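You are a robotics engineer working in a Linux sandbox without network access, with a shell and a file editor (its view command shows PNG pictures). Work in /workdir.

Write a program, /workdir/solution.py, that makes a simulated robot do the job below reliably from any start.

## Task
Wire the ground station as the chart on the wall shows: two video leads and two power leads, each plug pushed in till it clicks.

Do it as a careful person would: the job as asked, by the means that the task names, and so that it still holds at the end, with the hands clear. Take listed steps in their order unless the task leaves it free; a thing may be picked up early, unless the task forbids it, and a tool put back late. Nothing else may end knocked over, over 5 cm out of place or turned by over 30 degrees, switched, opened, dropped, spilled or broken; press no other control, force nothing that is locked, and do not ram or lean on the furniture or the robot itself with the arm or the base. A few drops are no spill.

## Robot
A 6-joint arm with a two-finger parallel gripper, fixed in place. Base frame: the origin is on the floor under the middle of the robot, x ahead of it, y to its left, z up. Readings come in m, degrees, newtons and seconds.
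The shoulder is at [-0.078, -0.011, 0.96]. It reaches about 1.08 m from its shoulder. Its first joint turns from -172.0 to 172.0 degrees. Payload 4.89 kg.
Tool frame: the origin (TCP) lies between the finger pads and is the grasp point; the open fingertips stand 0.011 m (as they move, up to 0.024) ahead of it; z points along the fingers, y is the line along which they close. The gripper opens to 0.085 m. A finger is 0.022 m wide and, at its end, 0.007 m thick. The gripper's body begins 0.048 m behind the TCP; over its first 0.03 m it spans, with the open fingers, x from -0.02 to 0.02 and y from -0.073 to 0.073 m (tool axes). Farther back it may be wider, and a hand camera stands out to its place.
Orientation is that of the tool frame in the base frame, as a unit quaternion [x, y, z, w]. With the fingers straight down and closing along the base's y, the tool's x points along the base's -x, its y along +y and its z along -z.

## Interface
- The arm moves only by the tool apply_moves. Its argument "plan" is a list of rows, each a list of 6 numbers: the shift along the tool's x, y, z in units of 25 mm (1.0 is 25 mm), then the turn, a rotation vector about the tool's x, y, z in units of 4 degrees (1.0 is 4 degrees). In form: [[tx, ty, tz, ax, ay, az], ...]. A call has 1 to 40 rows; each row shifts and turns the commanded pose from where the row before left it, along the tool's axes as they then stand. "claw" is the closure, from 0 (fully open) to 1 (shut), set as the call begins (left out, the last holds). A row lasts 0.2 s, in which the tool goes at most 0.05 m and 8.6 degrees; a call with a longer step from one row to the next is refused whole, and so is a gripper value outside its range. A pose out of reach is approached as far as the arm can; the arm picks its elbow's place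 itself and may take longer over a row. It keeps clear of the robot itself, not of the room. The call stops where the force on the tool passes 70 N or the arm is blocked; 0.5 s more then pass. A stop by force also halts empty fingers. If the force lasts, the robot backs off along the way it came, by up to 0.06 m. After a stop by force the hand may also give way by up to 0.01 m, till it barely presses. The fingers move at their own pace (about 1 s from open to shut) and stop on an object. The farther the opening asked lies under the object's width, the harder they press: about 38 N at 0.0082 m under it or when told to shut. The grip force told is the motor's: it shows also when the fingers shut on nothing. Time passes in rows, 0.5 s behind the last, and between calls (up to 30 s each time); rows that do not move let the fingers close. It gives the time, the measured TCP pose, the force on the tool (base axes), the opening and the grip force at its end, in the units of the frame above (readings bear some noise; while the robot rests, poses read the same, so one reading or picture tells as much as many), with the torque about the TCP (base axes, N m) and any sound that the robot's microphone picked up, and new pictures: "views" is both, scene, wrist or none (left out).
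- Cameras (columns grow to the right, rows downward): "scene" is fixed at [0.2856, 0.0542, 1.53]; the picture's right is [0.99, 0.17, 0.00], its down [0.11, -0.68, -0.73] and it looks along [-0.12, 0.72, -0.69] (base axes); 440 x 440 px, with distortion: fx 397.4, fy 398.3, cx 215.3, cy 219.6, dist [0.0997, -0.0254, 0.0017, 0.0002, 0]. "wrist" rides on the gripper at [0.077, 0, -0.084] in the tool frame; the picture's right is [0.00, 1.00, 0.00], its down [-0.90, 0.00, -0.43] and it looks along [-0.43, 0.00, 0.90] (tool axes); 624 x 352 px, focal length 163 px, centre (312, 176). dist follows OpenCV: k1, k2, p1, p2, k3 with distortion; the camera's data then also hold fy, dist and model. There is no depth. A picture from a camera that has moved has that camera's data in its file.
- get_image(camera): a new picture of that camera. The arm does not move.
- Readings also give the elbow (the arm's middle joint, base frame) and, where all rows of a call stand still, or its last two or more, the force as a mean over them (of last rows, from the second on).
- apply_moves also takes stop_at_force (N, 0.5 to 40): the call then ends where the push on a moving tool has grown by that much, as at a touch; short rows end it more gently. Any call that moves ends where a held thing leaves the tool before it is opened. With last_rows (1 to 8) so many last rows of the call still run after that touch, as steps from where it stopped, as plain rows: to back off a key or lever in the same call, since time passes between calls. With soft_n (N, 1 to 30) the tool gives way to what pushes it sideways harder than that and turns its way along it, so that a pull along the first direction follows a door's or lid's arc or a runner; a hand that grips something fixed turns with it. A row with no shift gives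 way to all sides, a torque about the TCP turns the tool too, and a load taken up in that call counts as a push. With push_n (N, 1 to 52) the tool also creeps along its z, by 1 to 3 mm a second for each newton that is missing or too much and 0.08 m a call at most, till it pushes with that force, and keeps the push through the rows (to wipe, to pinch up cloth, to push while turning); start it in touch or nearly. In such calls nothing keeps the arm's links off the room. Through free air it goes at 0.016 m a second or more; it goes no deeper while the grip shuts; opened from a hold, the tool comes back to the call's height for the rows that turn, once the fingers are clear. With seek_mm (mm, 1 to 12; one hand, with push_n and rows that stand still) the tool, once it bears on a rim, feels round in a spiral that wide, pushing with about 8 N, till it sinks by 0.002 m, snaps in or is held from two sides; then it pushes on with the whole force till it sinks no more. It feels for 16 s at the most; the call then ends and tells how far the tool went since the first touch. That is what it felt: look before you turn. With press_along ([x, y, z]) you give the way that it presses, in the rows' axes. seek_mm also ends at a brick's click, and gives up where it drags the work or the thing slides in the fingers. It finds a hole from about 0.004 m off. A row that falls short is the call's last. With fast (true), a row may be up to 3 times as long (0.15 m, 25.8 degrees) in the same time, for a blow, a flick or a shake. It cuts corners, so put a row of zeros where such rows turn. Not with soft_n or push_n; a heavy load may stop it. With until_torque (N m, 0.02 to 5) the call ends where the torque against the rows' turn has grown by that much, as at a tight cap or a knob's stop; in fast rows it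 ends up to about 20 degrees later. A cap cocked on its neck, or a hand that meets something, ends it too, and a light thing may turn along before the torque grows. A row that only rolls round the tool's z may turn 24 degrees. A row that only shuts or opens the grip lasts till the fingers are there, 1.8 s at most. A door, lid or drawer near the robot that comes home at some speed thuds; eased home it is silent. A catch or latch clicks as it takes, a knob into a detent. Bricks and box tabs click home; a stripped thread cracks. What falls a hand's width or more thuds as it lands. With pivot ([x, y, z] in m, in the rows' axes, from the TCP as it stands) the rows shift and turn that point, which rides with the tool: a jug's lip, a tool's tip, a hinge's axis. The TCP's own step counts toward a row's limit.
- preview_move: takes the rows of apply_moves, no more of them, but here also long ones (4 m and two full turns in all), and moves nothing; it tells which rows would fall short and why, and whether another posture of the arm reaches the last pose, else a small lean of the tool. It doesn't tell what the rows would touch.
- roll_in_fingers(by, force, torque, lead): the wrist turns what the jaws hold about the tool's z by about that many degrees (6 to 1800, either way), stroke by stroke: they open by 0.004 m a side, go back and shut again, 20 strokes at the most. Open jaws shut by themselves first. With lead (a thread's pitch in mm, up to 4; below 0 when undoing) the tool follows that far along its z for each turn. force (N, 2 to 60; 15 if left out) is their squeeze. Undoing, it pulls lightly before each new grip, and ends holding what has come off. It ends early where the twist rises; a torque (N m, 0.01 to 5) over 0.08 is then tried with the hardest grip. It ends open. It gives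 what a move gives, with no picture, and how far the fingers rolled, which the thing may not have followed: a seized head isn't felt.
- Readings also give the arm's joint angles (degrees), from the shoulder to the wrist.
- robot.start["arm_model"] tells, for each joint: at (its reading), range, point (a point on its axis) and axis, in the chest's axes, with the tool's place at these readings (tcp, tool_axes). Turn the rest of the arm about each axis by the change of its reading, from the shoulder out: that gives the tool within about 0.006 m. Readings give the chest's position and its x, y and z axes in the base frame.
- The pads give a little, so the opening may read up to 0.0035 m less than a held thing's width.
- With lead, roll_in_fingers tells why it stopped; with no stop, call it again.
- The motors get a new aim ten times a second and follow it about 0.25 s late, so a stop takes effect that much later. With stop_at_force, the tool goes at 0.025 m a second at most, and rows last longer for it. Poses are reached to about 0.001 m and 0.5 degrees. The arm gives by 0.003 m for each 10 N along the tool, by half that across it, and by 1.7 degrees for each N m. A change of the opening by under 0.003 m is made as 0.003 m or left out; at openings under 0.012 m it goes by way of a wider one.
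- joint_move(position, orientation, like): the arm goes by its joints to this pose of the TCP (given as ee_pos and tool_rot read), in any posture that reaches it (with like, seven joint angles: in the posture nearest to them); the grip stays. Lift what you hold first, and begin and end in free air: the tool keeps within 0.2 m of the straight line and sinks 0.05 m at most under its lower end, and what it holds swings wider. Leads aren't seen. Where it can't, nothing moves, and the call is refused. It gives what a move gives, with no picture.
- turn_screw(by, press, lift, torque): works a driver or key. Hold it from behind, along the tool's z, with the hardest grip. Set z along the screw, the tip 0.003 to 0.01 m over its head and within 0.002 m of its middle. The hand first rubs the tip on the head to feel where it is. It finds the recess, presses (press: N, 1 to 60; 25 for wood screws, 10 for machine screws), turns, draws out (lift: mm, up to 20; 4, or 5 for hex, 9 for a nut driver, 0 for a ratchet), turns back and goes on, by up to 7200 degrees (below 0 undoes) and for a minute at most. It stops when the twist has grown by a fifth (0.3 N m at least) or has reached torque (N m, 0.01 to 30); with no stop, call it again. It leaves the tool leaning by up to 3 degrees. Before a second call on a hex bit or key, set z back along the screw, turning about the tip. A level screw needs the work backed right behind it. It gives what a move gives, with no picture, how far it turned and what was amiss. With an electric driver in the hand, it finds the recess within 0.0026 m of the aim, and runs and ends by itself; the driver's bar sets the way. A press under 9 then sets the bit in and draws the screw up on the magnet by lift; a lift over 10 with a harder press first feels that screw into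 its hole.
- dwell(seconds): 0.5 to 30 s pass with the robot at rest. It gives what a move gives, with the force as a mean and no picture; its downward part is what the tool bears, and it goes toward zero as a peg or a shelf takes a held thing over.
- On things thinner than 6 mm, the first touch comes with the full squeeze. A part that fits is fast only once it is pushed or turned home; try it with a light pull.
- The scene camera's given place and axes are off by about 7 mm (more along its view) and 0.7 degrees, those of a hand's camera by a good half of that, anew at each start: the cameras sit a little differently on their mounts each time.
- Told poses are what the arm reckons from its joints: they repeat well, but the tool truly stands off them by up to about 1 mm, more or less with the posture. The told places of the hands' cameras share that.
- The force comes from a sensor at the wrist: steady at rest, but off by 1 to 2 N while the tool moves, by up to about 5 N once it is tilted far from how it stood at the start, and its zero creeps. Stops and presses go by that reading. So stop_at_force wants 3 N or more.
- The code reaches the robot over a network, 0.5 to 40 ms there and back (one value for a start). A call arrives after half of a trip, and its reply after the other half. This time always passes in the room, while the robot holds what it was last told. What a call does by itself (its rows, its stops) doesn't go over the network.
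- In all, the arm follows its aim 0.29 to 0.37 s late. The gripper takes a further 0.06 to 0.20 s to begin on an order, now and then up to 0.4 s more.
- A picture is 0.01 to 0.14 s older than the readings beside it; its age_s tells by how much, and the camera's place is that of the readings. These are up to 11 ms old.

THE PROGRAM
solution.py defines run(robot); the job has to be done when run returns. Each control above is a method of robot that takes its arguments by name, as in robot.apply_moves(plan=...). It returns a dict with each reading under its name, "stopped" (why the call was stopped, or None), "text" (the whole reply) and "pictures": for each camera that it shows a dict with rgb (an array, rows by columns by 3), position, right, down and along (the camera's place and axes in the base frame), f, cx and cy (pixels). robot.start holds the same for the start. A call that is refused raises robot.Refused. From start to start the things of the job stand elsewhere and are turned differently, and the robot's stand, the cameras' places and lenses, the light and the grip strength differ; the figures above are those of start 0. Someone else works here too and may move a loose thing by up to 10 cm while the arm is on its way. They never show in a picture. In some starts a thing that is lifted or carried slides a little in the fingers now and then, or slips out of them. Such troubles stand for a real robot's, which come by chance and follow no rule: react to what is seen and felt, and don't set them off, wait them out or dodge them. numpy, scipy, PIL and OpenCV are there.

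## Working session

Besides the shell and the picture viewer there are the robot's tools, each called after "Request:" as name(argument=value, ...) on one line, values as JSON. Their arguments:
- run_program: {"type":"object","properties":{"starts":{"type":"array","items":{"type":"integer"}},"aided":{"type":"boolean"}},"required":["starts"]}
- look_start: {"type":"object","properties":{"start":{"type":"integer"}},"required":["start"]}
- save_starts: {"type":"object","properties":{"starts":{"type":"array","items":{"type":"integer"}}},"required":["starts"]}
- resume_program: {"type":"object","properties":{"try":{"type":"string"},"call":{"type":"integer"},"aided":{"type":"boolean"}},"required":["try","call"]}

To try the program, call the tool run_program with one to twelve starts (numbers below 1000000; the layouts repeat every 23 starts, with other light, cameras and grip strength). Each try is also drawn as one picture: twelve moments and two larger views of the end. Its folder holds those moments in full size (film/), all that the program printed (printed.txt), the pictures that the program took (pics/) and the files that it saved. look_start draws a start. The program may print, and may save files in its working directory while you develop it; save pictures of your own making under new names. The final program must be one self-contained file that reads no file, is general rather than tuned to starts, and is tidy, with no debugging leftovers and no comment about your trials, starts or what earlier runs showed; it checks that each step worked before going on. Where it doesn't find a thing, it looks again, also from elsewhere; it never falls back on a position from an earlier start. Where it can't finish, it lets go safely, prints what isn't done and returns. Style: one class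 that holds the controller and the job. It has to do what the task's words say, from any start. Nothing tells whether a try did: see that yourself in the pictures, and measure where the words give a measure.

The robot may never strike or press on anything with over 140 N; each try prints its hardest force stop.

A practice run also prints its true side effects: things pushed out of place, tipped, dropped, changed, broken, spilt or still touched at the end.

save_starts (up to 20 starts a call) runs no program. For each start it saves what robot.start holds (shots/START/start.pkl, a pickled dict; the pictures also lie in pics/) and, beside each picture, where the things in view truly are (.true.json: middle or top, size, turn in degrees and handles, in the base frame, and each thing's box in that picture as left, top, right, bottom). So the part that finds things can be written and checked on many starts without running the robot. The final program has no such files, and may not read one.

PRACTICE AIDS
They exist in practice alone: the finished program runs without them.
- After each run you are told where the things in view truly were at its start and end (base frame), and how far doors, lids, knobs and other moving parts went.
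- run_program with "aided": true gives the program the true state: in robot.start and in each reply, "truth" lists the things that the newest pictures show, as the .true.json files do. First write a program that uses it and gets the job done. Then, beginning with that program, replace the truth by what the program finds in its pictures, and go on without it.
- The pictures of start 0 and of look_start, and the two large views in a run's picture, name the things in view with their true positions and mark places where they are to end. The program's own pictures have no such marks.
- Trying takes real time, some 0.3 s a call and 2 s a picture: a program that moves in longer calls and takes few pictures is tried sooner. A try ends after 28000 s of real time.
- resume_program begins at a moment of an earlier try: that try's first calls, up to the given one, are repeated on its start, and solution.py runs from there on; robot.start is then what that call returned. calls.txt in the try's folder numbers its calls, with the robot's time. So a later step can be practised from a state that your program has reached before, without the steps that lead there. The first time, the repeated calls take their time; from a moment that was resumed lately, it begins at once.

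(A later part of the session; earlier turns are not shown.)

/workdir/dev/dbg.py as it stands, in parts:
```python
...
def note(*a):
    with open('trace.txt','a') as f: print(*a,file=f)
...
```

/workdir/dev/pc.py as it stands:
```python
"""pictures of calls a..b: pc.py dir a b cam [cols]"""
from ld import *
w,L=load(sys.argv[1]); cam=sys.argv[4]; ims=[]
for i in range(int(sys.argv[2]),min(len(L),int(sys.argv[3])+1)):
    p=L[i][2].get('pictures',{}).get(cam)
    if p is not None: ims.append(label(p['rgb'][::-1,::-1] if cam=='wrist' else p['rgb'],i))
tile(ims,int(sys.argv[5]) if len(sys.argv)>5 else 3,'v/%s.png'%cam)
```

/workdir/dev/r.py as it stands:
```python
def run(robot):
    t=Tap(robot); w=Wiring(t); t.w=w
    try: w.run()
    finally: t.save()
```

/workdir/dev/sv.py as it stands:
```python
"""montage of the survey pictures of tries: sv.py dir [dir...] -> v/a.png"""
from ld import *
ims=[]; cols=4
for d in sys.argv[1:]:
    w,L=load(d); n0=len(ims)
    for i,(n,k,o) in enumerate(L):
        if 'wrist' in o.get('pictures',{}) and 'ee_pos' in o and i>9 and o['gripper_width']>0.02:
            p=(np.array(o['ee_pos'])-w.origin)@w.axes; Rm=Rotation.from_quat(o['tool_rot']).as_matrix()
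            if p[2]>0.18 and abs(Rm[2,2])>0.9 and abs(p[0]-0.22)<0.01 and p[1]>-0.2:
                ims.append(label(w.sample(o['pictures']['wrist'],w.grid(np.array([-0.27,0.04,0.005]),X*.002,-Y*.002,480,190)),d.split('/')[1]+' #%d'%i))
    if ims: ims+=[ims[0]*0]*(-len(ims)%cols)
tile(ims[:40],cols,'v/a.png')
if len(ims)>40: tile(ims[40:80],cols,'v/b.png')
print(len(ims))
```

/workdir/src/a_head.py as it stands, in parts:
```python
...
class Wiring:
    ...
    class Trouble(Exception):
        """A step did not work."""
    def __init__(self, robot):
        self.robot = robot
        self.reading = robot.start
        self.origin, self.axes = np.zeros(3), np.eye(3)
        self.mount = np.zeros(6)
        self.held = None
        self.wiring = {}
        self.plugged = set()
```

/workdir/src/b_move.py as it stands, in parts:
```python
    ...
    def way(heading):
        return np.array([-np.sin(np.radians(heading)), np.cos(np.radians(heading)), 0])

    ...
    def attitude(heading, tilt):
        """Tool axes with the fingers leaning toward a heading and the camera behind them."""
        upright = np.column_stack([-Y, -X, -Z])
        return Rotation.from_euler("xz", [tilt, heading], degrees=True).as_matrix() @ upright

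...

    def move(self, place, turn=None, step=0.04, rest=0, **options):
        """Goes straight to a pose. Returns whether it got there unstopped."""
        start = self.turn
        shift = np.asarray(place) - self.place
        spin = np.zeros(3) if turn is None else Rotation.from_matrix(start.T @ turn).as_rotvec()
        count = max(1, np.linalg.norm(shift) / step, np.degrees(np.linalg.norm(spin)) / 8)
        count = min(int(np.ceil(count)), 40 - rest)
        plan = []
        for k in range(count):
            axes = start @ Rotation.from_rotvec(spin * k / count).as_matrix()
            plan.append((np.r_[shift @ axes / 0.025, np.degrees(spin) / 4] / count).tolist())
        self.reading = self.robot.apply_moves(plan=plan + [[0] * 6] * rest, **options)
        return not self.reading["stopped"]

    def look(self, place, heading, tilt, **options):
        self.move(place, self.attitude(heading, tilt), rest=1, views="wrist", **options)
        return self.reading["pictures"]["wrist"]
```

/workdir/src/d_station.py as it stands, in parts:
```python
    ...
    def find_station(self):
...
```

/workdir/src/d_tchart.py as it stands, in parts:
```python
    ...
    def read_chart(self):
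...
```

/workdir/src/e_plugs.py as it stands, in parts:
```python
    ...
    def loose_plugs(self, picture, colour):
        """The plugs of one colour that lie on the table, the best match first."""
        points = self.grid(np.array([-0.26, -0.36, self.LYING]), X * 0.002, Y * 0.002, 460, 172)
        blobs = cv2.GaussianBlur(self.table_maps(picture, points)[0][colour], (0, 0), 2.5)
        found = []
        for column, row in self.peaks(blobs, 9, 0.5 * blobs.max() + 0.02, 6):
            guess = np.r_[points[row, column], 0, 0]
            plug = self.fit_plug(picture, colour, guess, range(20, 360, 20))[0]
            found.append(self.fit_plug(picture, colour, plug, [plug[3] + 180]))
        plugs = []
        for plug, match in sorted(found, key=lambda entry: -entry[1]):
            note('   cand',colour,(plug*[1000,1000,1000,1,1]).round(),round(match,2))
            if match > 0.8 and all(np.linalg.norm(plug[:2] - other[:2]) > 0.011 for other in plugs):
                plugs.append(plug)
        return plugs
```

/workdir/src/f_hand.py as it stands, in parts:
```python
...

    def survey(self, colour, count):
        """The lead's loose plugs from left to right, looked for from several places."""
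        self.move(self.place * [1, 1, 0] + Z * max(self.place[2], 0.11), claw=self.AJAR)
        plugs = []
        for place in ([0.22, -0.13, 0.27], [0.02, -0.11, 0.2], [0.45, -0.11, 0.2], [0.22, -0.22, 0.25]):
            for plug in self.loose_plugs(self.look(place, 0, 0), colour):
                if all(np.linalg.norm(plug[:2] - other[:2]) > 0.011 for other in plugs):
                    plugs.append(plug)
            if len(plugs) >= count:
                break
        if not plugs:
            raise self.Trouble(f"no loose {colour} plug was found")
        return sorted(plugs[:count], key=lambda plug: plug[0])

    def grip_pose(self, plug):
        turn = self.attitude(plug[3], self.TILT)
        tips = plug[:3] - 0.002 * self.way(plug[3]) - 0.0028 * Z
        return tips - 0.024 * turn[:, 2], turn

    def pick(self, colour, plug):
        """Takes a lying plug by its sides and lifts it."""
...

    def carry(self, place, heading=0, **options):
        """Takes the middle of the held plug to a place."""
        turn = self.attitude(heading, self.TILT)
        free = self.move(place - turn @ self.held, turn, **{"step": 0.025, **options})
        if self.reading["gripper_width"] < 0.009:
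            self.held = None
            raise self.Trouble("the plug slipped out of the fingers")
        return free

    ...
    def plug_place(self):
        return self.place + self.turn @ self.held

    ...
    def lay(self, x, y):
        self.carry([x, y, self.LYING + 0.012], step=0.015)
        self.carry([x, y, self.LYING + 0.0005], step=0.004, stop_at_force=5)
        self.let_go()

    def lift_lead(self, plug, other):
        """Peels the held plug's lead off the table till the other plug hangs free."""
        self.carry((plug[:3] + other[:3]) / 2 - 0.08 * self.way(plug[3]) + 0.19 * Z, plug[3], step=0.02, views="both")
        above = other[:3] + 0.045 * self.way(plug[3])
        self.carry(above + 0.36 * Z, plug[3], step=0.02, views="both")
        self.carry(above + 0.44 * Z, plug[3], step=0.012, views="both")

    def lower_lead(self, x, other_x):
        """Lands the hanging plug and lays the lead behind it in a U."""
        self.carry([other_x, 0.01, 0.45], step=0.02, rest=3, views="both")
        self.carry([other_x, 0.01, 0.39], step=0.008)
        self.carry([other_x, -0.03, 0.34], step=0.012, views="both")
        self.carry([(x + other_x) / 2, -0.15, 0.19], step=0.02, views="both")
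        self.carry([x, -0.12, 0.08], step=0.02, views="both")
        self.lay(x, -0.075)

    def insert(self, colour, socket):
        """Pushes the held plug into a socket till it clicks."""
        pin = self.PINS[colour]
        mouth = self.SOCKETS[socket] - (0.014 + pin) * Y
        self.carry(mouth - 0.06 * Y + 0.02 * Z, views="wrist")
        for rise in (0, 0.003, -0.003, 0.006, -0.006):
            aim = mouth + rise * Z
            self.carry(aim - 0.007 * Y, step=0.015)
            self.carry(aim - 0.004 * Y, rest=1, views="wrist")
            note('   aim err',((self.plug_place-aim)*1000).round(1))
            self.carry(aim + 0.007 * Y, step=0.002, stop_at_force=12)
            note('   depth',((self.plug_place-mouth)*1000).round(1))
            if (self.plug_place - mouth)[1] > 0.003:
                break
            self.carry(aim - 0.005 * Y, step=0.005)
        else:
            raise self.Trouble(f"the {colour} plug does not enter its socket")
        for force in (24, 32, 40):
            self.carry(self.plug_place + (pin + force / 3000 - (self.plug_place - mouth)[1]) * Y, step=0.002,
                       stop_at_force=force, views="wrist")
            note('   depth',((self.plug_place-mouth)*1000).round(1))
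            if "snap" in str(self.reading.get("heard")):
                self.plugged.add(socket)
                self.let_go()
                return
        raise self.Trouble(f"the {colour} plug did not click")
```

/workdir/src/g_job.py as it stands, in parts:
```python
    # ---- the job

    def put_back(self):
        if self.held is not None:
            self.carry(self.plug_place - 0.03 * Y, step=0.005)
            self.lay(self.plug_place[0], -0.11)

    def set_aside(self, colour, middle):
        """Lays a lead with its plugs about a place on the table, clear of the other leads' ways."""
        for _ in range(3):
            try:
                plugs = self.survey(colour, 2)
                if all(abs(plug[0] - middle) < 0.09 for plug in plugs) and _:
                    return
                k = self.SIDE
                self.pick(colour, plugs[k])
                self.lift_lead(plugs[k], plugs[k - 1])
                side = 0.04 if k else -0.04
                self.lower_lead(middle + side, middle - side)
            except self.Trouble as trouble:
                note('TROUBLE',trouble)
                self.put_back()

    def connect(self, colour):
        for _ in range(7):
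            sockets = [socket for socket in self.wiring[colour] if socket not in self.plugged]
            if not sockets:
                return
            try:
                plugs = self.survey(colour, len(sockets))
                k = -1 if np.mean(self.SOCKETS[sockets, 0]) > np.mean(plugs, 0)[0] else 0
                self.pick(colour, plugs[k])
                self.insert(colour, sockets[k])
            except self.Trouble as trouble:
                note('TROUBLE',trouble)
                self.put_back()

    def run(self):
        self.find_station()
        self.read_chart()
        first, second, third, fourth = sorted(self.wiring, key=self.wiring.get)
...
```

```bash
cd /workdir && python3 - <<'E'
s=open('src/b_move.py').read()
a=s.index('    def move('); b=s.index('    def look(')
s=s[:a]+'''    def move(self, place, turn=None, step=0.04, rest=0, smooth=False, **options):
        """Goes straight to a pose. Returns whether it got there unstopped."""
        start = self.turn
        shift = np.asarray(place) - self.place
        spin = np.zeros(3) if turn is None else Rotation.from_matrix(start.T @ turn).as_rotvec()
        count = max(1, np.linalg.norm(shift) / step, np.degrees(np.linalg.norm(spin)) / (4 if smooth else 8))
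        shares = np.linspace(0, 1, min(int(np.ceil(count)), 40 - rest) + 1)
        if smooth:
            shares -= np.sin(2 * np.pi * shares) / (2 * np.pi)
        plan = []
        for done, share in zip(shares, np.diff(shares)):
            axes = start @ Rotation.from_rotvec(spin * done).as_matrix()
            plan.append((np.r_[shift @ axes / 0.025, np.degrees(spin) / 4] * share).tolist())
        self.reading = self.robot.apply_moves(plan=plan + [[0] * 6] * rest, **options)
        note('      SHORT',((place-self.place)*1000).round()) if np.linalg.norm(place-self.place)>0.012 and not self.reading["stopped"] else 0
        return not self.reading["stopped"]

'''+s[b:]
open('src/b_move.py','w').write(s)

s=open('src/e_plugs.py').read()
s=s.replace("X * 0.002, Y * 0.002, 460, 172)","X * 0.002, Y * 0.002, 460 if colour == 'white' else 495, 172)")
open('src/e_plugs.py','w').write(s)

s=open('src/a_head.py').read()
s=s.replace("        self.plugged = set()\n","        self.plugged = set()\n        self.near = {}\n")
open('src/a_head.py','w').write(s)

s=open('src/f_hand.py').read()
a=s.index('    def survey('); b=s.index('    def grip_pose(')
s=s[:a]+'''    def survey(self, colour, count):
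        """The lead's loose plugs from left to right, looked for from several places."""
        if self.place[2] < 0.1:
            self.move(self.place * [1, 1, 0] + 0.11 * Z, claw=self.AJAR)
        plugs = []
        near = np.clip(self.near.get(colour, 0.22), 0.1, 0.58)
        for place in ([near, -0.13, 0.24], [0.1, -0.11, 0.2], [0.5, -0.11, 0.2], [0.3, -0.22, 0.25]):
            for plug in self.loose_plugs(self.look(place, 0, 0, claw=self.AJAR), colour):
                if all(np.linalg.norm(plug[:2] - other[:2]) > 0.011 for other in plugs):
                    plugs.append(plug)
            if len(plugs) >= count:
                break
        note('SURVEY',colour,[(p*[1000,1000,1000,1,1]).round()[[0,1,3]] for p in plugs])
        if not plugs:
            raise self.Trouble(f"no loose {colour} plug was found")
        self.near[colour] = plugs[0][0]
        return sorted(plugs[:count], key=lambda plug: plug[0])

'''+s[b:]
s=s.replace('''    def carry(self, place, heading=0, **options):
        """Takes the middle of the held plug to a place."""
        turn = self.attitude(heading, self.TILT)''','''    def carry(self, place, heading=0, pitch=0, **options):
        """Takes the middle of the held plug to a place."""
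        turn = self.attitude(heading, self.TILT + pitch)''')
a=s.index('    def lift_lead('); b=s.index('    def insert(self')
s=s[:a]+'''    def lift_lead(self, plug, other):
        """Peels the held plug's lead off the table, so high that other loops slide off its end."""
        self.carry((plug[:3] + other[:3]) / 2 - 0.08 * self.way(plug[3]) + 0.19 * Z, plug[3], 10, step=0.02)
        above = np.array([max(other[0], 0.02), np.clip(other[1] + 0.02, -0.13, -0.07), 0])
        self.carry(above + 0.38 * Z, 0, 48, step=0.02, views="wrist")
        self.carry(above + 0.56 * Z, 0, 48, step=0.012, smooth=True, views="both")

    def lower_lead(self, x, other_x):
        """Lands the hanging plug and lays the lead behind it in a U."""
        self.carry([other_x, -0.07, 0.5], 0, 48, step=0.012, smooth=True, views="both")
        self.carry([other_x, -0.02, 0.43], 0, 48, step=0.008, smooth=True, views="both")
        self.carry([other_x, -0.02, 0.39], 0, 48, step=0.003, views="both")
        self.carry([other_x, -0.05, 0.34], 0, 35, step=0.012, views="both")
        self.carry([(x + other_x) / 2, -0.15, 0.19], step=0.02, views="wrist")
        self.carry([x, -0.12, 0.08], step=0.02, views="wrist")
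        self.lay(x, -0.08)

'''+s[b:]
s=s.replace('self.carry(mouth - 0.06 * Y + 0.02 * Z, views="wrist")','self.carry(mouth - 0.05 * Y + 0.04 * Z, views="wrist")')
s=s.replace("""        mouth = self.SOCKETS[socket] - (0.014 + pin) * Y
""","""        mouth = self.SOCKETS[socket] - (0.014 + pin) * Y - 0.0005 * Z
""")
open('src/f_hand.py','w').write(s)

open('src/g_job.py','w').write('''
    # ---- the job

    def put_back(self):
        if self.held is not None:
            self.carry(self.plug_place - 0.03 * Y, step=0.005)
            self.lay(self.plug_place[0], -0.11)

    def lies_ready(self, plugs, low, high):
        return (len(plugs) == 2 and plugs[1][0] - plugs[0][0] > 0.025
                and all(low < plug[0] < high and -0.22 < plug[1] < -0.04 and abs(plug[3]) < 60 for plug in plugs))

    def arrange(self, colour, middle, low, high):
        """Sees that a lead lies in an open U with its plugs between two places, lifting it there if need be."""
        for attempt in range(5):
            try:
                plugs = self.survey(colour, 2)
                if self.lies_ready(plugs, low, high):
                    return
                k = attempt % len(plugs)
                self.pick(colour, plugs[k])
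                self.lift_lead(plugs[k], plugs[k - 1])
                side = 0.028 if k else -0.028
                self.near[colour] = middle
                self.lower_lead(middle + side, middle - side)
            except self.Trouble as trouble:
                note('TROUBLE',trouble)
                self.put_back()

    def connect(self, colour):
        for _ in range(5):
            sockets = [socket for socket in self.wiring[colour] if socket not in self.plugged]
            if not sockets:
                return
            try:
                self.pick(colour, self.survey(colour, len(sockets))[0])
                self.insert(colour, sockets[0])
            except self.Trouble as trouble:
                note('TROUBLE',trouble)
                self.put_back()

    def run(self):
        self.find_station()
        self.read_chart()
        first, second, third, fourth = sorted(self.wiring, key=self.wiring.get)
        self.arrange(third, 0.54, 0.46, 0.62)
        self.arrange(fourth, 0.65, 0.57, 0.72)
        for colour, places in ((first, (0.11, 0.02, 0.2)), (second, (0.3, 0.18, 0.42)),
                               (third, (0.44, 0.3, 0.62)), (fourth, (0.54, 0.43, 0.72))):
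            self.arrange(colour, *places)
            self.connect(colour)
        self.look([0.22, -0.13, 0.2], 0, 0, claw=0)
        print(sorted(self.plugged))
''')
s=open('dev/sv.py').read()
s=s.replace("if p[2]>0.18 and abs(Rm[2,2])>0.9 and abs(p[0]-0.22)<0.01 and p[1]>-0.2:","if p[2]>0.18 and abs(Rm[2,2])>0.99 and abs(p[1]+0.13)<0.005:").replace("np.array([-0.27,0.04,0.005]),X*.002,-Y*.002,480,190","np.array([-0.12,0.04,0.005]),X*.0022,-Y*.0022,390,170").replace("cols=4","cols=5").replace("40","45").replace("80","90")
open('dev/sv.py','w').write(s)
E
sh dev/build.sh dev/r.py; python3 -c "import solution"
```

```text
(no output)
```

Request:
run_program(starts=[10,22], aided=true)

```text
start 10: the program ran to its end; ended at 371 s after 202 calls; force stops 0; side effects: none; picture: runs/013_start10/film.png
truly, at the start (base frame, m): yellow video lead middle [0.248, 0.504, 0.743]; yellow video plug middle [0.289, 0.616, 0.746], turned -31.0 degrees; yellow video plug middle [0.328, 0.593, 0.746], turned -31.0 degrees; white video lead middle [0.114, 0.724, 0.743]; white video plug middle [0.189, 0.816, 0.746], turned -50.0 degrees; white video plug middle [0.219, 0.78, 0.746], turned -50.0 degrees; red power lead middle [0.124, 0.63, 0.743]; red power plug middle [0.222, 0.693, 0.746], turned -69.0 degrees; red power plug middle [0.239, 0.65, 0.746], turned -69.0 degrees; green power lead middle [0.005, 0.853, 0.743]; green power plug middle [0.109, 0.906, 0.746], turned -74.0 degrees; green power plug middle [0.121, 0.862, 0.746], turned -74.0 degrees
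truly, at the end (base frame, m): yellow video lead middle [0.082, 0.831, 0.763]; yellow video plug middle [0.117, 0.953, 0.786], turned -45.0 degrees; yellow video plug middle [0.206, 0.865, 0.786], turned -45.0 degrees; white video lead middle [0.244, 0.683, 0.763]; white video plug middle [0.243, 0.828, 0.786], turned -45.0 degrees; white video plug middle [0.39, 0.681, 0.786], turned -45.0 degrees; red power lead middle [0.15, 0.774, 0.764]; red power plug middle [0.153, 0.915, 0.786], turned -45.0 degrees; red power plug middle [0.292, 0.775, 0.786], turned -45.0 degrees; green power lead middle [0.301, 0.614, 0.763]; green power plug middle [0.329, 0.738, 0.786], turned -45.0 degrees; green power plug middle [0.425, 0.643, 0.786], turned -45.0 degrees
truly, parts that move: brown carton left top flap turns from 90 (shut) to 0 (open) degrees: 0 at the start, 0 to 0 on the way, 0 at the end
[0, 1, 2, 3, 4, 5, 6, 7]

start 22: the program ran to its end; ended at 373 s after 210 calls; force stops 0; side effects: none; picture: runs/013_start22/film.png
truly, at the start (base frame, m): yellow video lead middle [0.33, 0.427, 0.743]; yellow video plug middle [0.434, 0.485, 0.746], turned -72.0 degrees; yellow video plug middle [0.449, 0.441, 0.746], turned -72.0 degrees; white video lead middle [0.227, 0.549, 0.744]; white video plug middle [0.289, 0.648, 0.746], turned -44.0 degrees; white video plug middle [0.326, 0.619, 0.747], turned -44.0 degrees; red power lead middle [0.294, 0.54, 0.744]; red power plug middle [0.397, 0.596, 0.746], turned -72.0 degrees; red power plug middle [0.411, 0.552, 0.746], turned -72.0 degrees; green power lead middle [0.164, 0.591, 0.744]; green power plug middle [0.168, 0.705, 0.746], turned -7.0 degrees; green power plug middle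 [0.211, 0.697, 0.746], turned -19.0 degrees
truly, at the end (base frame, m): yellow video lead middle [0.157, 0.644, 0.743]; yellow video plug middle [0.235, 0.743, 0.746], turned -47.0 degrees; yellow video plug middle [0.242, 0.71, 0.746], turned -38.0 degrees; white video lead middle [0.35, 0.577, 0.763]; white video plug middle [0.349, 0.722, 0.786], turned -45.0 degrees; white video plug middle [0.496, 0.575, 0.786], turned -45.0 degrees; red power lead middle [0.257, 0.667, 0.763]; red power plug middle [0.259, 0.809, 0.786], turned -45.0 degrees; red power plug middle [0.399, 0.669, 0.786], turned -45.0 degrees; green power lead middle [0.407, 0.508, 0.763]; green power plug middle [0.435, 0.632, 0.786], turned -45.0 degrees; green power plug middle [0.531, 0.537, 0.786], turned -45.0 degrees
[1, 3, 4, 5, 6, 7]
```

```bash
cd /workdir; python3 dev/sv.py runs/013_*; for d in runs/013_*; do echo $d; grep -E "SURVEY|TROUBLE|SHORT" $d/trace.txt | cut -c1-150; done; grep -E "other|truth" runs/013_start10/trace.txt | cut -c1-70 | awk '/truth/{printf "%s %s %s %s %s %s %s", $2,$5,$6,$7,$8,"",""; next}{print}' | head -28
```

```text
45
runs/013_start10
SURVEY white [array([193., -64.,  -5.]), array([147., -60.,  -3.])]
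SURVEY white [array([ 554., -108.,   -6.]), array([513., -79.,  -1.])]
SURVEY green [array([ 66., -73., -28.]), array([ 26., -50., -26.])]
SURVEY green [array([623., -81.,  -1.]), array([ 658., -104.,   -0.])]
SURVEY yellow [array([ 361., -131.,   13.]), array([ 406., -121.,   13.])]
SURVEY yellow [array([ 142., -110.,  -16.]), array([ 82., -81.,  -1.])]
SURVEY yellow [array([ 142., -110.,  -16.]), array([ 82., -81.,  -1.])]
SURVEY yellow [array([ 143., -107.,  -26.])]
SURVEY red [array([ 258., -122.,  -23.]), array([ 300., -140.,  -24.])]
SURVEY red [array([ 300., -140.,  -24.]), array([ 257., -122.,  -23.])]
SURVEY red [array([ 297., -136.,  -64.])]
SURVEY white [array([ 554., -108.,   -6.]), array([512., -79.,   0.])]
SURVEY white [array([ 554., -108.,   -6.]), array([512., -80.,   0.])]
SURVEY white [array([ 486., -115.,  -79.])]
SURVEY green [array([624., -81.,  -1.]), array([ 658., -104.,   -0.])]
SURVEY green [array([624., -81.,  -1.]), array([ 658., -104.,    0.])]
SURVEY green [array([ 613., -108.,  -78.])]
runs/013_start22
SURVEY white [array([ 233., -103.,    1.]), array([ 187., -109.,    2.])]
SURVEY white [array([ 558., -109.,   -4.]), array([511., -79.,  -0.])]
SURVEY green [array([ 101., -110.,   56.]), array([  81., -137.,   61.])]
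SURVEY green [array([621., -81.,   0.]), array([ 654., -101.,    0.])]
SURVEY yellow [array([ 446., -142.,  -29.]), array([ 404., -121.,  -28.])]
SURVEY yellow [array([ 81., -80.,  -2.]), array([ 110., -100.,    7.])]
SURVEY yellow [array([ 81., -80.,  -2.]), array([110., -99.,   7.])]
TROUBLE something is in the way of the yellow plug
SURVEY yellow [array([ 81., -80.,  -1.]), array([ 110., -100.,    7.])]
TROUBLE something is in the way of the yellow plug
SURVEY yellow [array([ 81., -80.,  -2.]), array([110., -99.,   7.])]
TROUBLE something is in the way of the yellow plug
SURVEY yellow [array([ 81., -80.,  -2.]), array([ 110., -100.,    7.])]
TROUBLE something is in the way of the yellow plug
SURVEY yellow [array([ 81., -80.,  -1.]), array([110., -99.,   7.])]
TROUBLE something is in the way of the yellow plug
SURVEY red [array([336., -81., -35.]), array([284., -68., -22.])]
SURVEY red [array([335., -81., -34.]), array([283., -68., -21.])]
SURVEY red [array([328., -82., -62.])]
SURVEY white [array([ 558., -109.,   -4.]), array([510., -80.,   0.])]
SURVEY white [array([ 558., -109.,   -4.]), array([510., -79.,   0.])]
SURVEY white [array([ 438., -123.,  -62.])]
SURVEY green [array([621., -81.,  -0.]), array([ 654., -100.,    1.])]
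SURVEY green [array([621., -81.,  -1.]), array([ 654., -101.,    0.])]
SURVEY green [array([ 611., -106.,  -77.])]
white [193.3 -69.3 380.5] inhand        other [212. -55.  17.] -42 48
white [192.5 -68.6 561.5] inhand        other [202. -79. 153.] -86 7
white [568. -67.8 501.5] inhand        other [ 574. -110.   93.] -88 2
white [568. -18.3 431.5] inhand        other [574. -89.  25.] -90 4
white [567.3 -19. 391.5] inhand        other [562. -85.  22.] -90 27
white [568. -48. 341.5] inhand  white [ 540.5 -149.1 189.5]        other [ 562. -107.    5.] 11 90
white [ 511.5 -117.3 79.5]        other [ 562. -107.    5.] 77 90
green [ 67.4 -70.7 378.5]        other [ 88. -73.  17.] -53 42
green [ 64.6 -70.7 558.5]        other [ 78. -87. 154.] -87 6
green [679. -72.7 500.5] inhand        other [ 632. -112.   98.] -92 9
green [679.7 -21.1 429.5] inhand        other [671. -86.  26.] -91 3
green [677.6 -20.4 388.5] inhand        other [667. -83.  22.] -92 17
green [678.3 -50.8 338.5] inhand        other [664. -96.  15.] -104 52
green [ 648.6 -151.2 189.5]        other [ 665. -102.    5.] 36 90
green [ 621.8 -121.5 79.5]        other [ 665. -102.    5.] 89 90
yellow [406.1 -99.7 381.5] inhand        other [ 417. -106.   17.] -35 48
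yellow [405.4 -98.9 560.5] inhand        other [ 410. -113.  146.] -87 6
yellow [137.4 -68.6 500.5] inhand        other [ 207. -115.   93.] -85 11
yellow [137.4 -19.1 430.5] inhand        other [164. -98.  24.] -89 12
yellow [137.4 -19.1 389.5] inhand        other [150. -95.  18.] -86 43
yellow [137.4 -48.8 340.5] inhand        other [ 143. -100.   10.] -112 67
yellow [ 110.5 -149.2 189.5]        other [ 150. -108.    5.] 20 90
yellow [ 81.5 -118.8 79.5]        other [ 150. -108.    5.] 69 90
yellow [ 0.2 -75.7 85.5]        other [ 142. -107.    5.] 74 90
yellow [ -1.2 -30.4 45.5]        other [ 142. -106.    5.] 70 90
yellow [ -1.2 -12.1 45.5]        other [ 143. -105.    5.] 64 90
yellow [124.7 -77.1 86.5] inhand        other [ -1. -12.  45.] 90 90
yellow [124.7 -30.4 46.5] inhand        other [ -1. -12.  45.] 90 90
```

View /workdir/v/a.png

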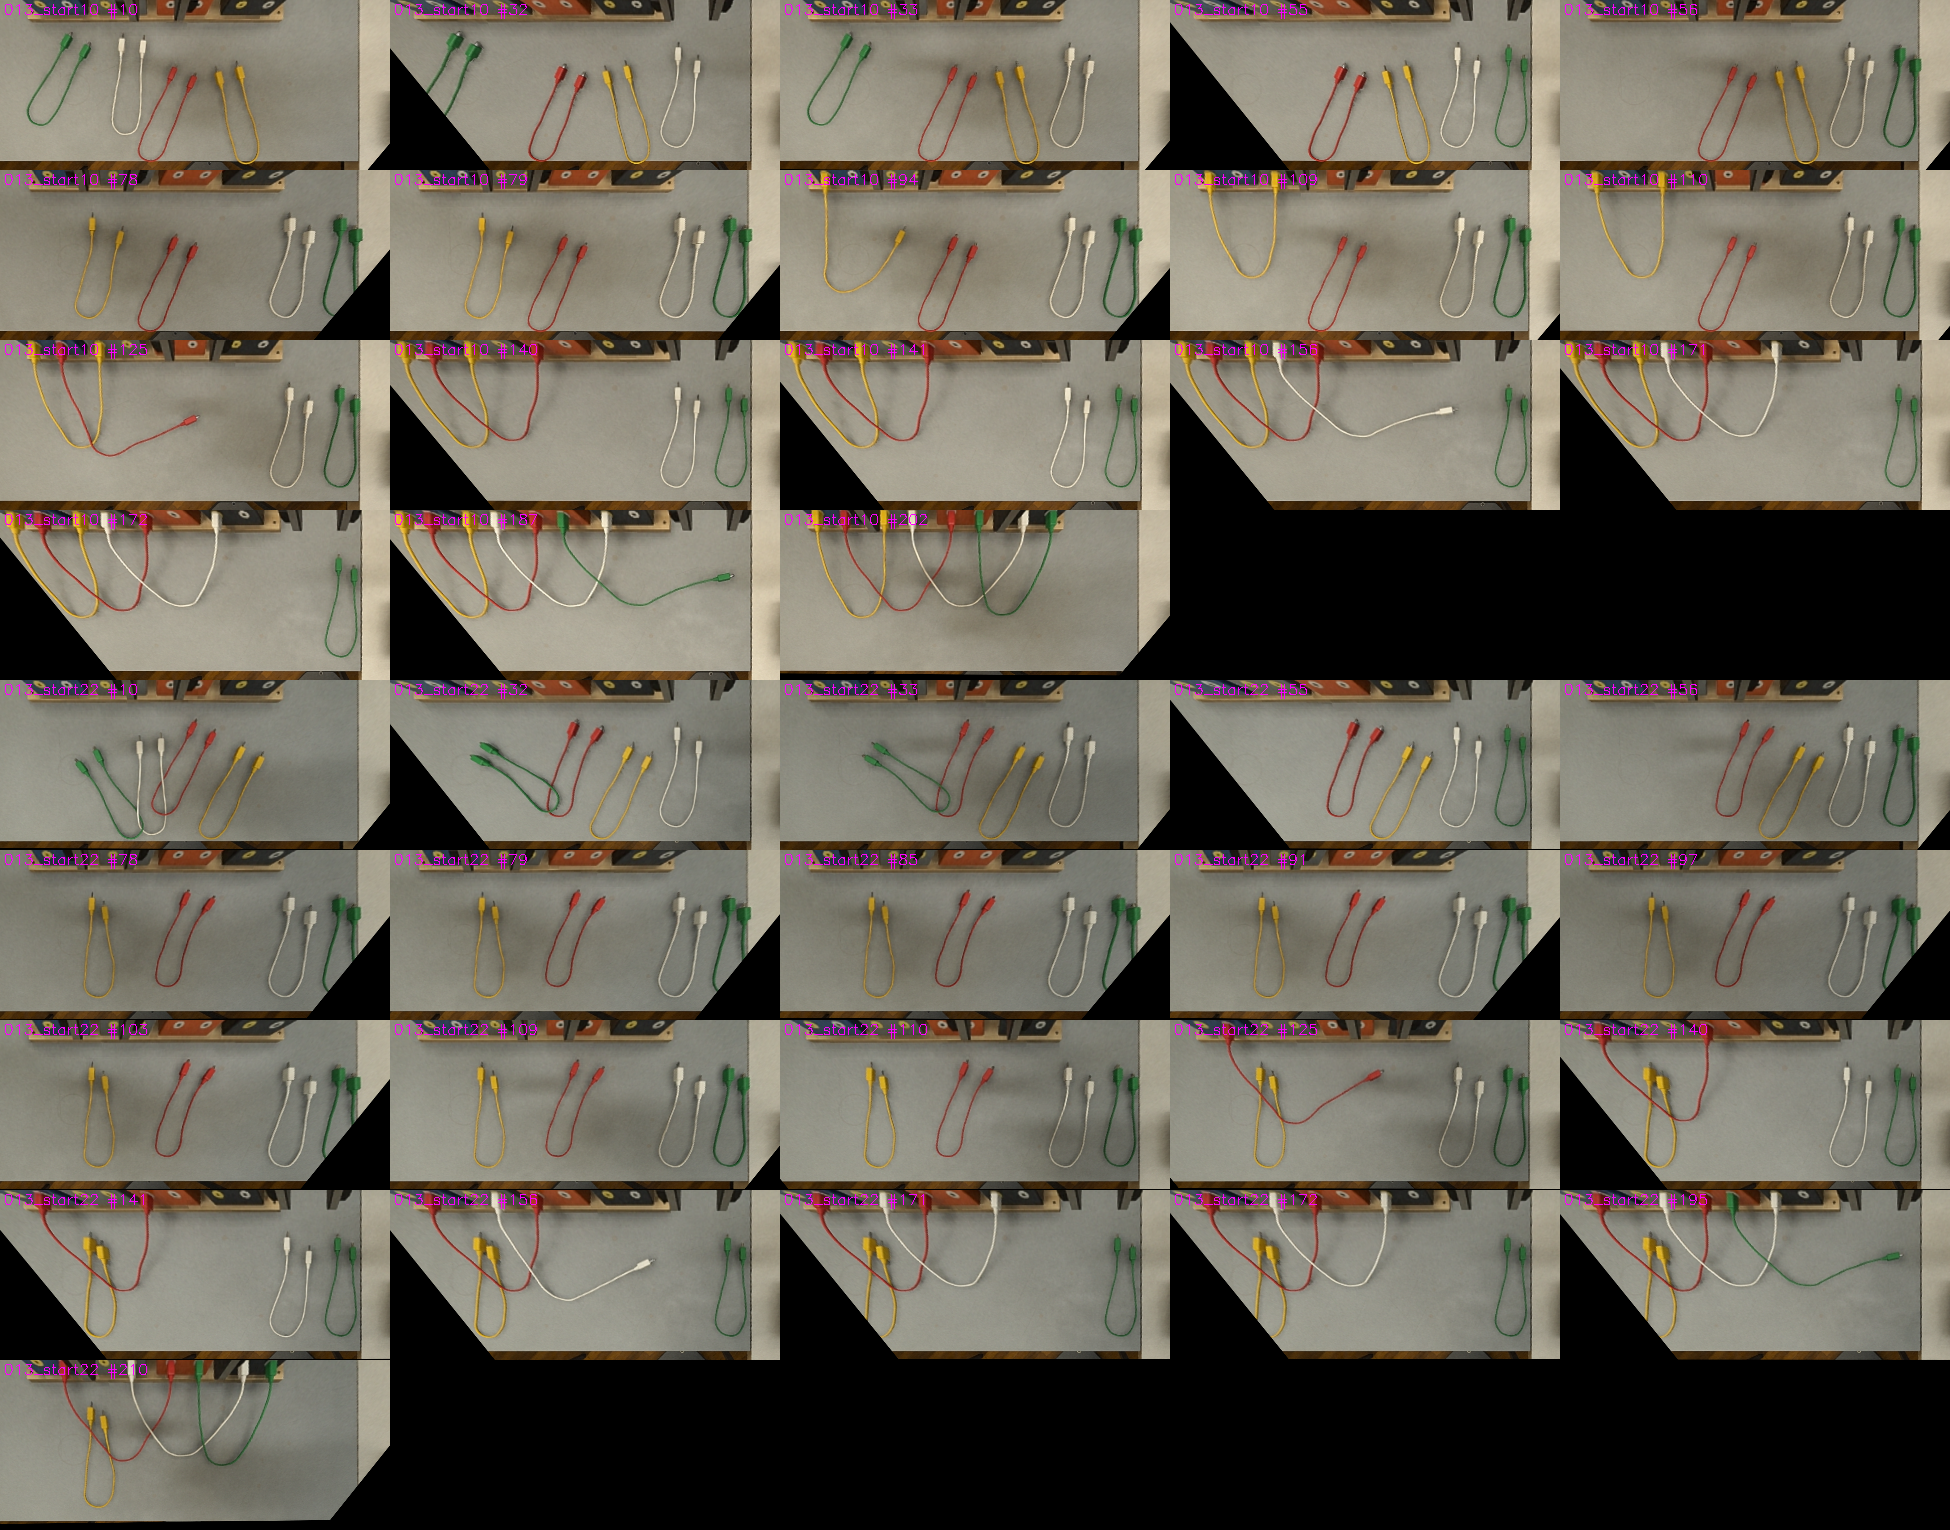

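```bash
cd /workdir && grep -B7 -m2 "TROUBLE" runs/013_start22/trace.txt | cut -c1-170; grep -E "#(1[7-9]|2[0-9]) " runs/013_start10/trace.txt | cut -c1-150;  python3 dev/pc.py runs/013_start22 69 82 wrist 3
```

```text
   cand yellow [110. -99.   6.   7.   0.] 0.96
SURVEY yellow [array([ 81., -80.,  -2.]), array([110., -99.,   7.])]
  #80 apply t=169 p=[ 80.2 -86.8 107.2] hd=-1.9 tilt=11.8 F=[0.  0.4 0.8] w=25.6 {} 4  
  #81 apply t=170 p=[ 81.3 -87.9  76.7] hd=-1.9 tilt=12.3 F=[-0.3 -0.1  0.3] w=25.6 {'views': 'wrist'} 2  
   close yellow [ 81.5 -80.    6.5  -2.4   0. ] 0.97
  #82 apply t=171 p=[ 80.6 -86.6  43.9] hd=-2.4 tilt=12.0 F=[-0.2 -0.1  0.2] w=25.6 {} 2  
  #83 apply t=173 p=[ 81.7 -87.3  32. ] hd=-2.5 tilt=12.1 F=[-0.1 -0.5  1.3] w=25.6 {'stop_at_force': 6} 4 stopped in row 4: the force on the tool changed by as much as w
TROUBLE something is in the way of the yellow plug
--
   cand yellow [ 110. -100.    6.    7.    0.] 0.96
SURVEY yellow [array([ 81., -80.,  -1.]), array([ 110., -100.,    7.])]
  #86 apply t=177 p=[ 80.5 -88.2 106.8] hd=-0.8 tilt=11.8 F=[-0.2 -0.4  0.1] w=25.6 {} 4  
  #87 apply t=178 p=[ 80.2 -87.7  76.6] hd=-1.3 tilt=11.9 F=[-0.2 -0.2  0.2] w=25.6 {'views': 'wrist'} 2  
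   close yellow [ 81.5 -80.    6.5  -2.5   0. ] 0.97
  #88 apply t=179 p=[ 81.6 -85.6  43.9] hd=-2.4 tilt=12.0 F=[-0.1 -0.4  0. ] w=25.6 {} 2  
  #89 apply t=181 p=[ 81.2 -87.2  32. ] hd=-2.4 tilt=11.9 F=[-0.4  0.   1.5] w=25.6 {'stop_at_force': 6} 4 stopped in row 4: the force on the tool changed by as much as w
TROUBLE something is in the way of the yellow plug
  #17 apply t=33 p=[ 164.8 -151.6  214.8] hd=-3.2 tilt=21.7 F=[-0.1 -0.  -0.8] w=12.7 {} 9  
  #18 apply t=36 p=[193.7 -90.4 388.4] hd=-0.2 tilt=60.1 F=[ 0.2  0.2 -1.3] w=12.7 {'views': 'wrist'} 10  
  #19 apply t=40 p=[192.9 -90.4 569.2] hd=0.0 tilt=60.2 F=[ 0.4  1.  -1.2] w=12.7 {'views': 'both'} 16  
  #20 apply t=47 p=[568.  -89.6 508.6] hd=0.1 tilt=59.9 F=[ 0.2  1.2 -1.2] w=12.7 {'views': 'both'} 32  
  #21 apply t=50 p=[568.7 -39.6 438.6] hd=0.1 tilt=60.2 F=[ 0.6  1.2 -0.8] w=12.7 {'views': 'both'} 11  
  #22 apply t=53 p=[567.9 -40.  398.5] hd=-0.3 tilt=60.1 F=[ 0.4  0.9 -0.6] w=12.7 {'views': 'both'} 14  
  #23 apply t=55 p=[568.2 -67.8 353.1] hd=0.0 tilt=47.1 F=[ 0.6  1.1 -1.2] w=12.7 {'views': 'both'} 5  
  #24 apply t=58 p=[ 540.7 -158.   210. ] hd=0.1 tilt=11.8 F=[ 0.6  0.6 -0.1] w=12.7 {'views': 'wrist'} 9  
  #25 apply t=59 p=[ 511.7 -126.6  100.3] hd=0.1 tilt=11.8 F=[ 0.5  0.4 -0.4] w=12.7 {'views': 'wrist'} 6  
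  #26 apply t=61 p=[512.4 -86.7  38.8] hd=0.1 tilt=12.1 F=[0.1 0.  0. ] w=12.7 {} 5  
  #27 apply t=62 p=[512.3 -86.6  28. ] hd=0.1 tilt=12.1 F=[ 0.9 -0.1  0.3] w=12.7 {'stop_at_force': 5} 3  
  #28 apply t=64 p=[512.3 -86.6  27.1] hd=0.1 tilt=11.8 F=[ 0.6 -0.2  0.5] w=26.0 {'claw': 0.7} 3  
  #29 apply t=65 p=[ 512.3 -100.8   47.5] hd=0.1 tilt=11.8 F=[ 0.2  0.4 -0.8] w=26.0 {} 3  
```

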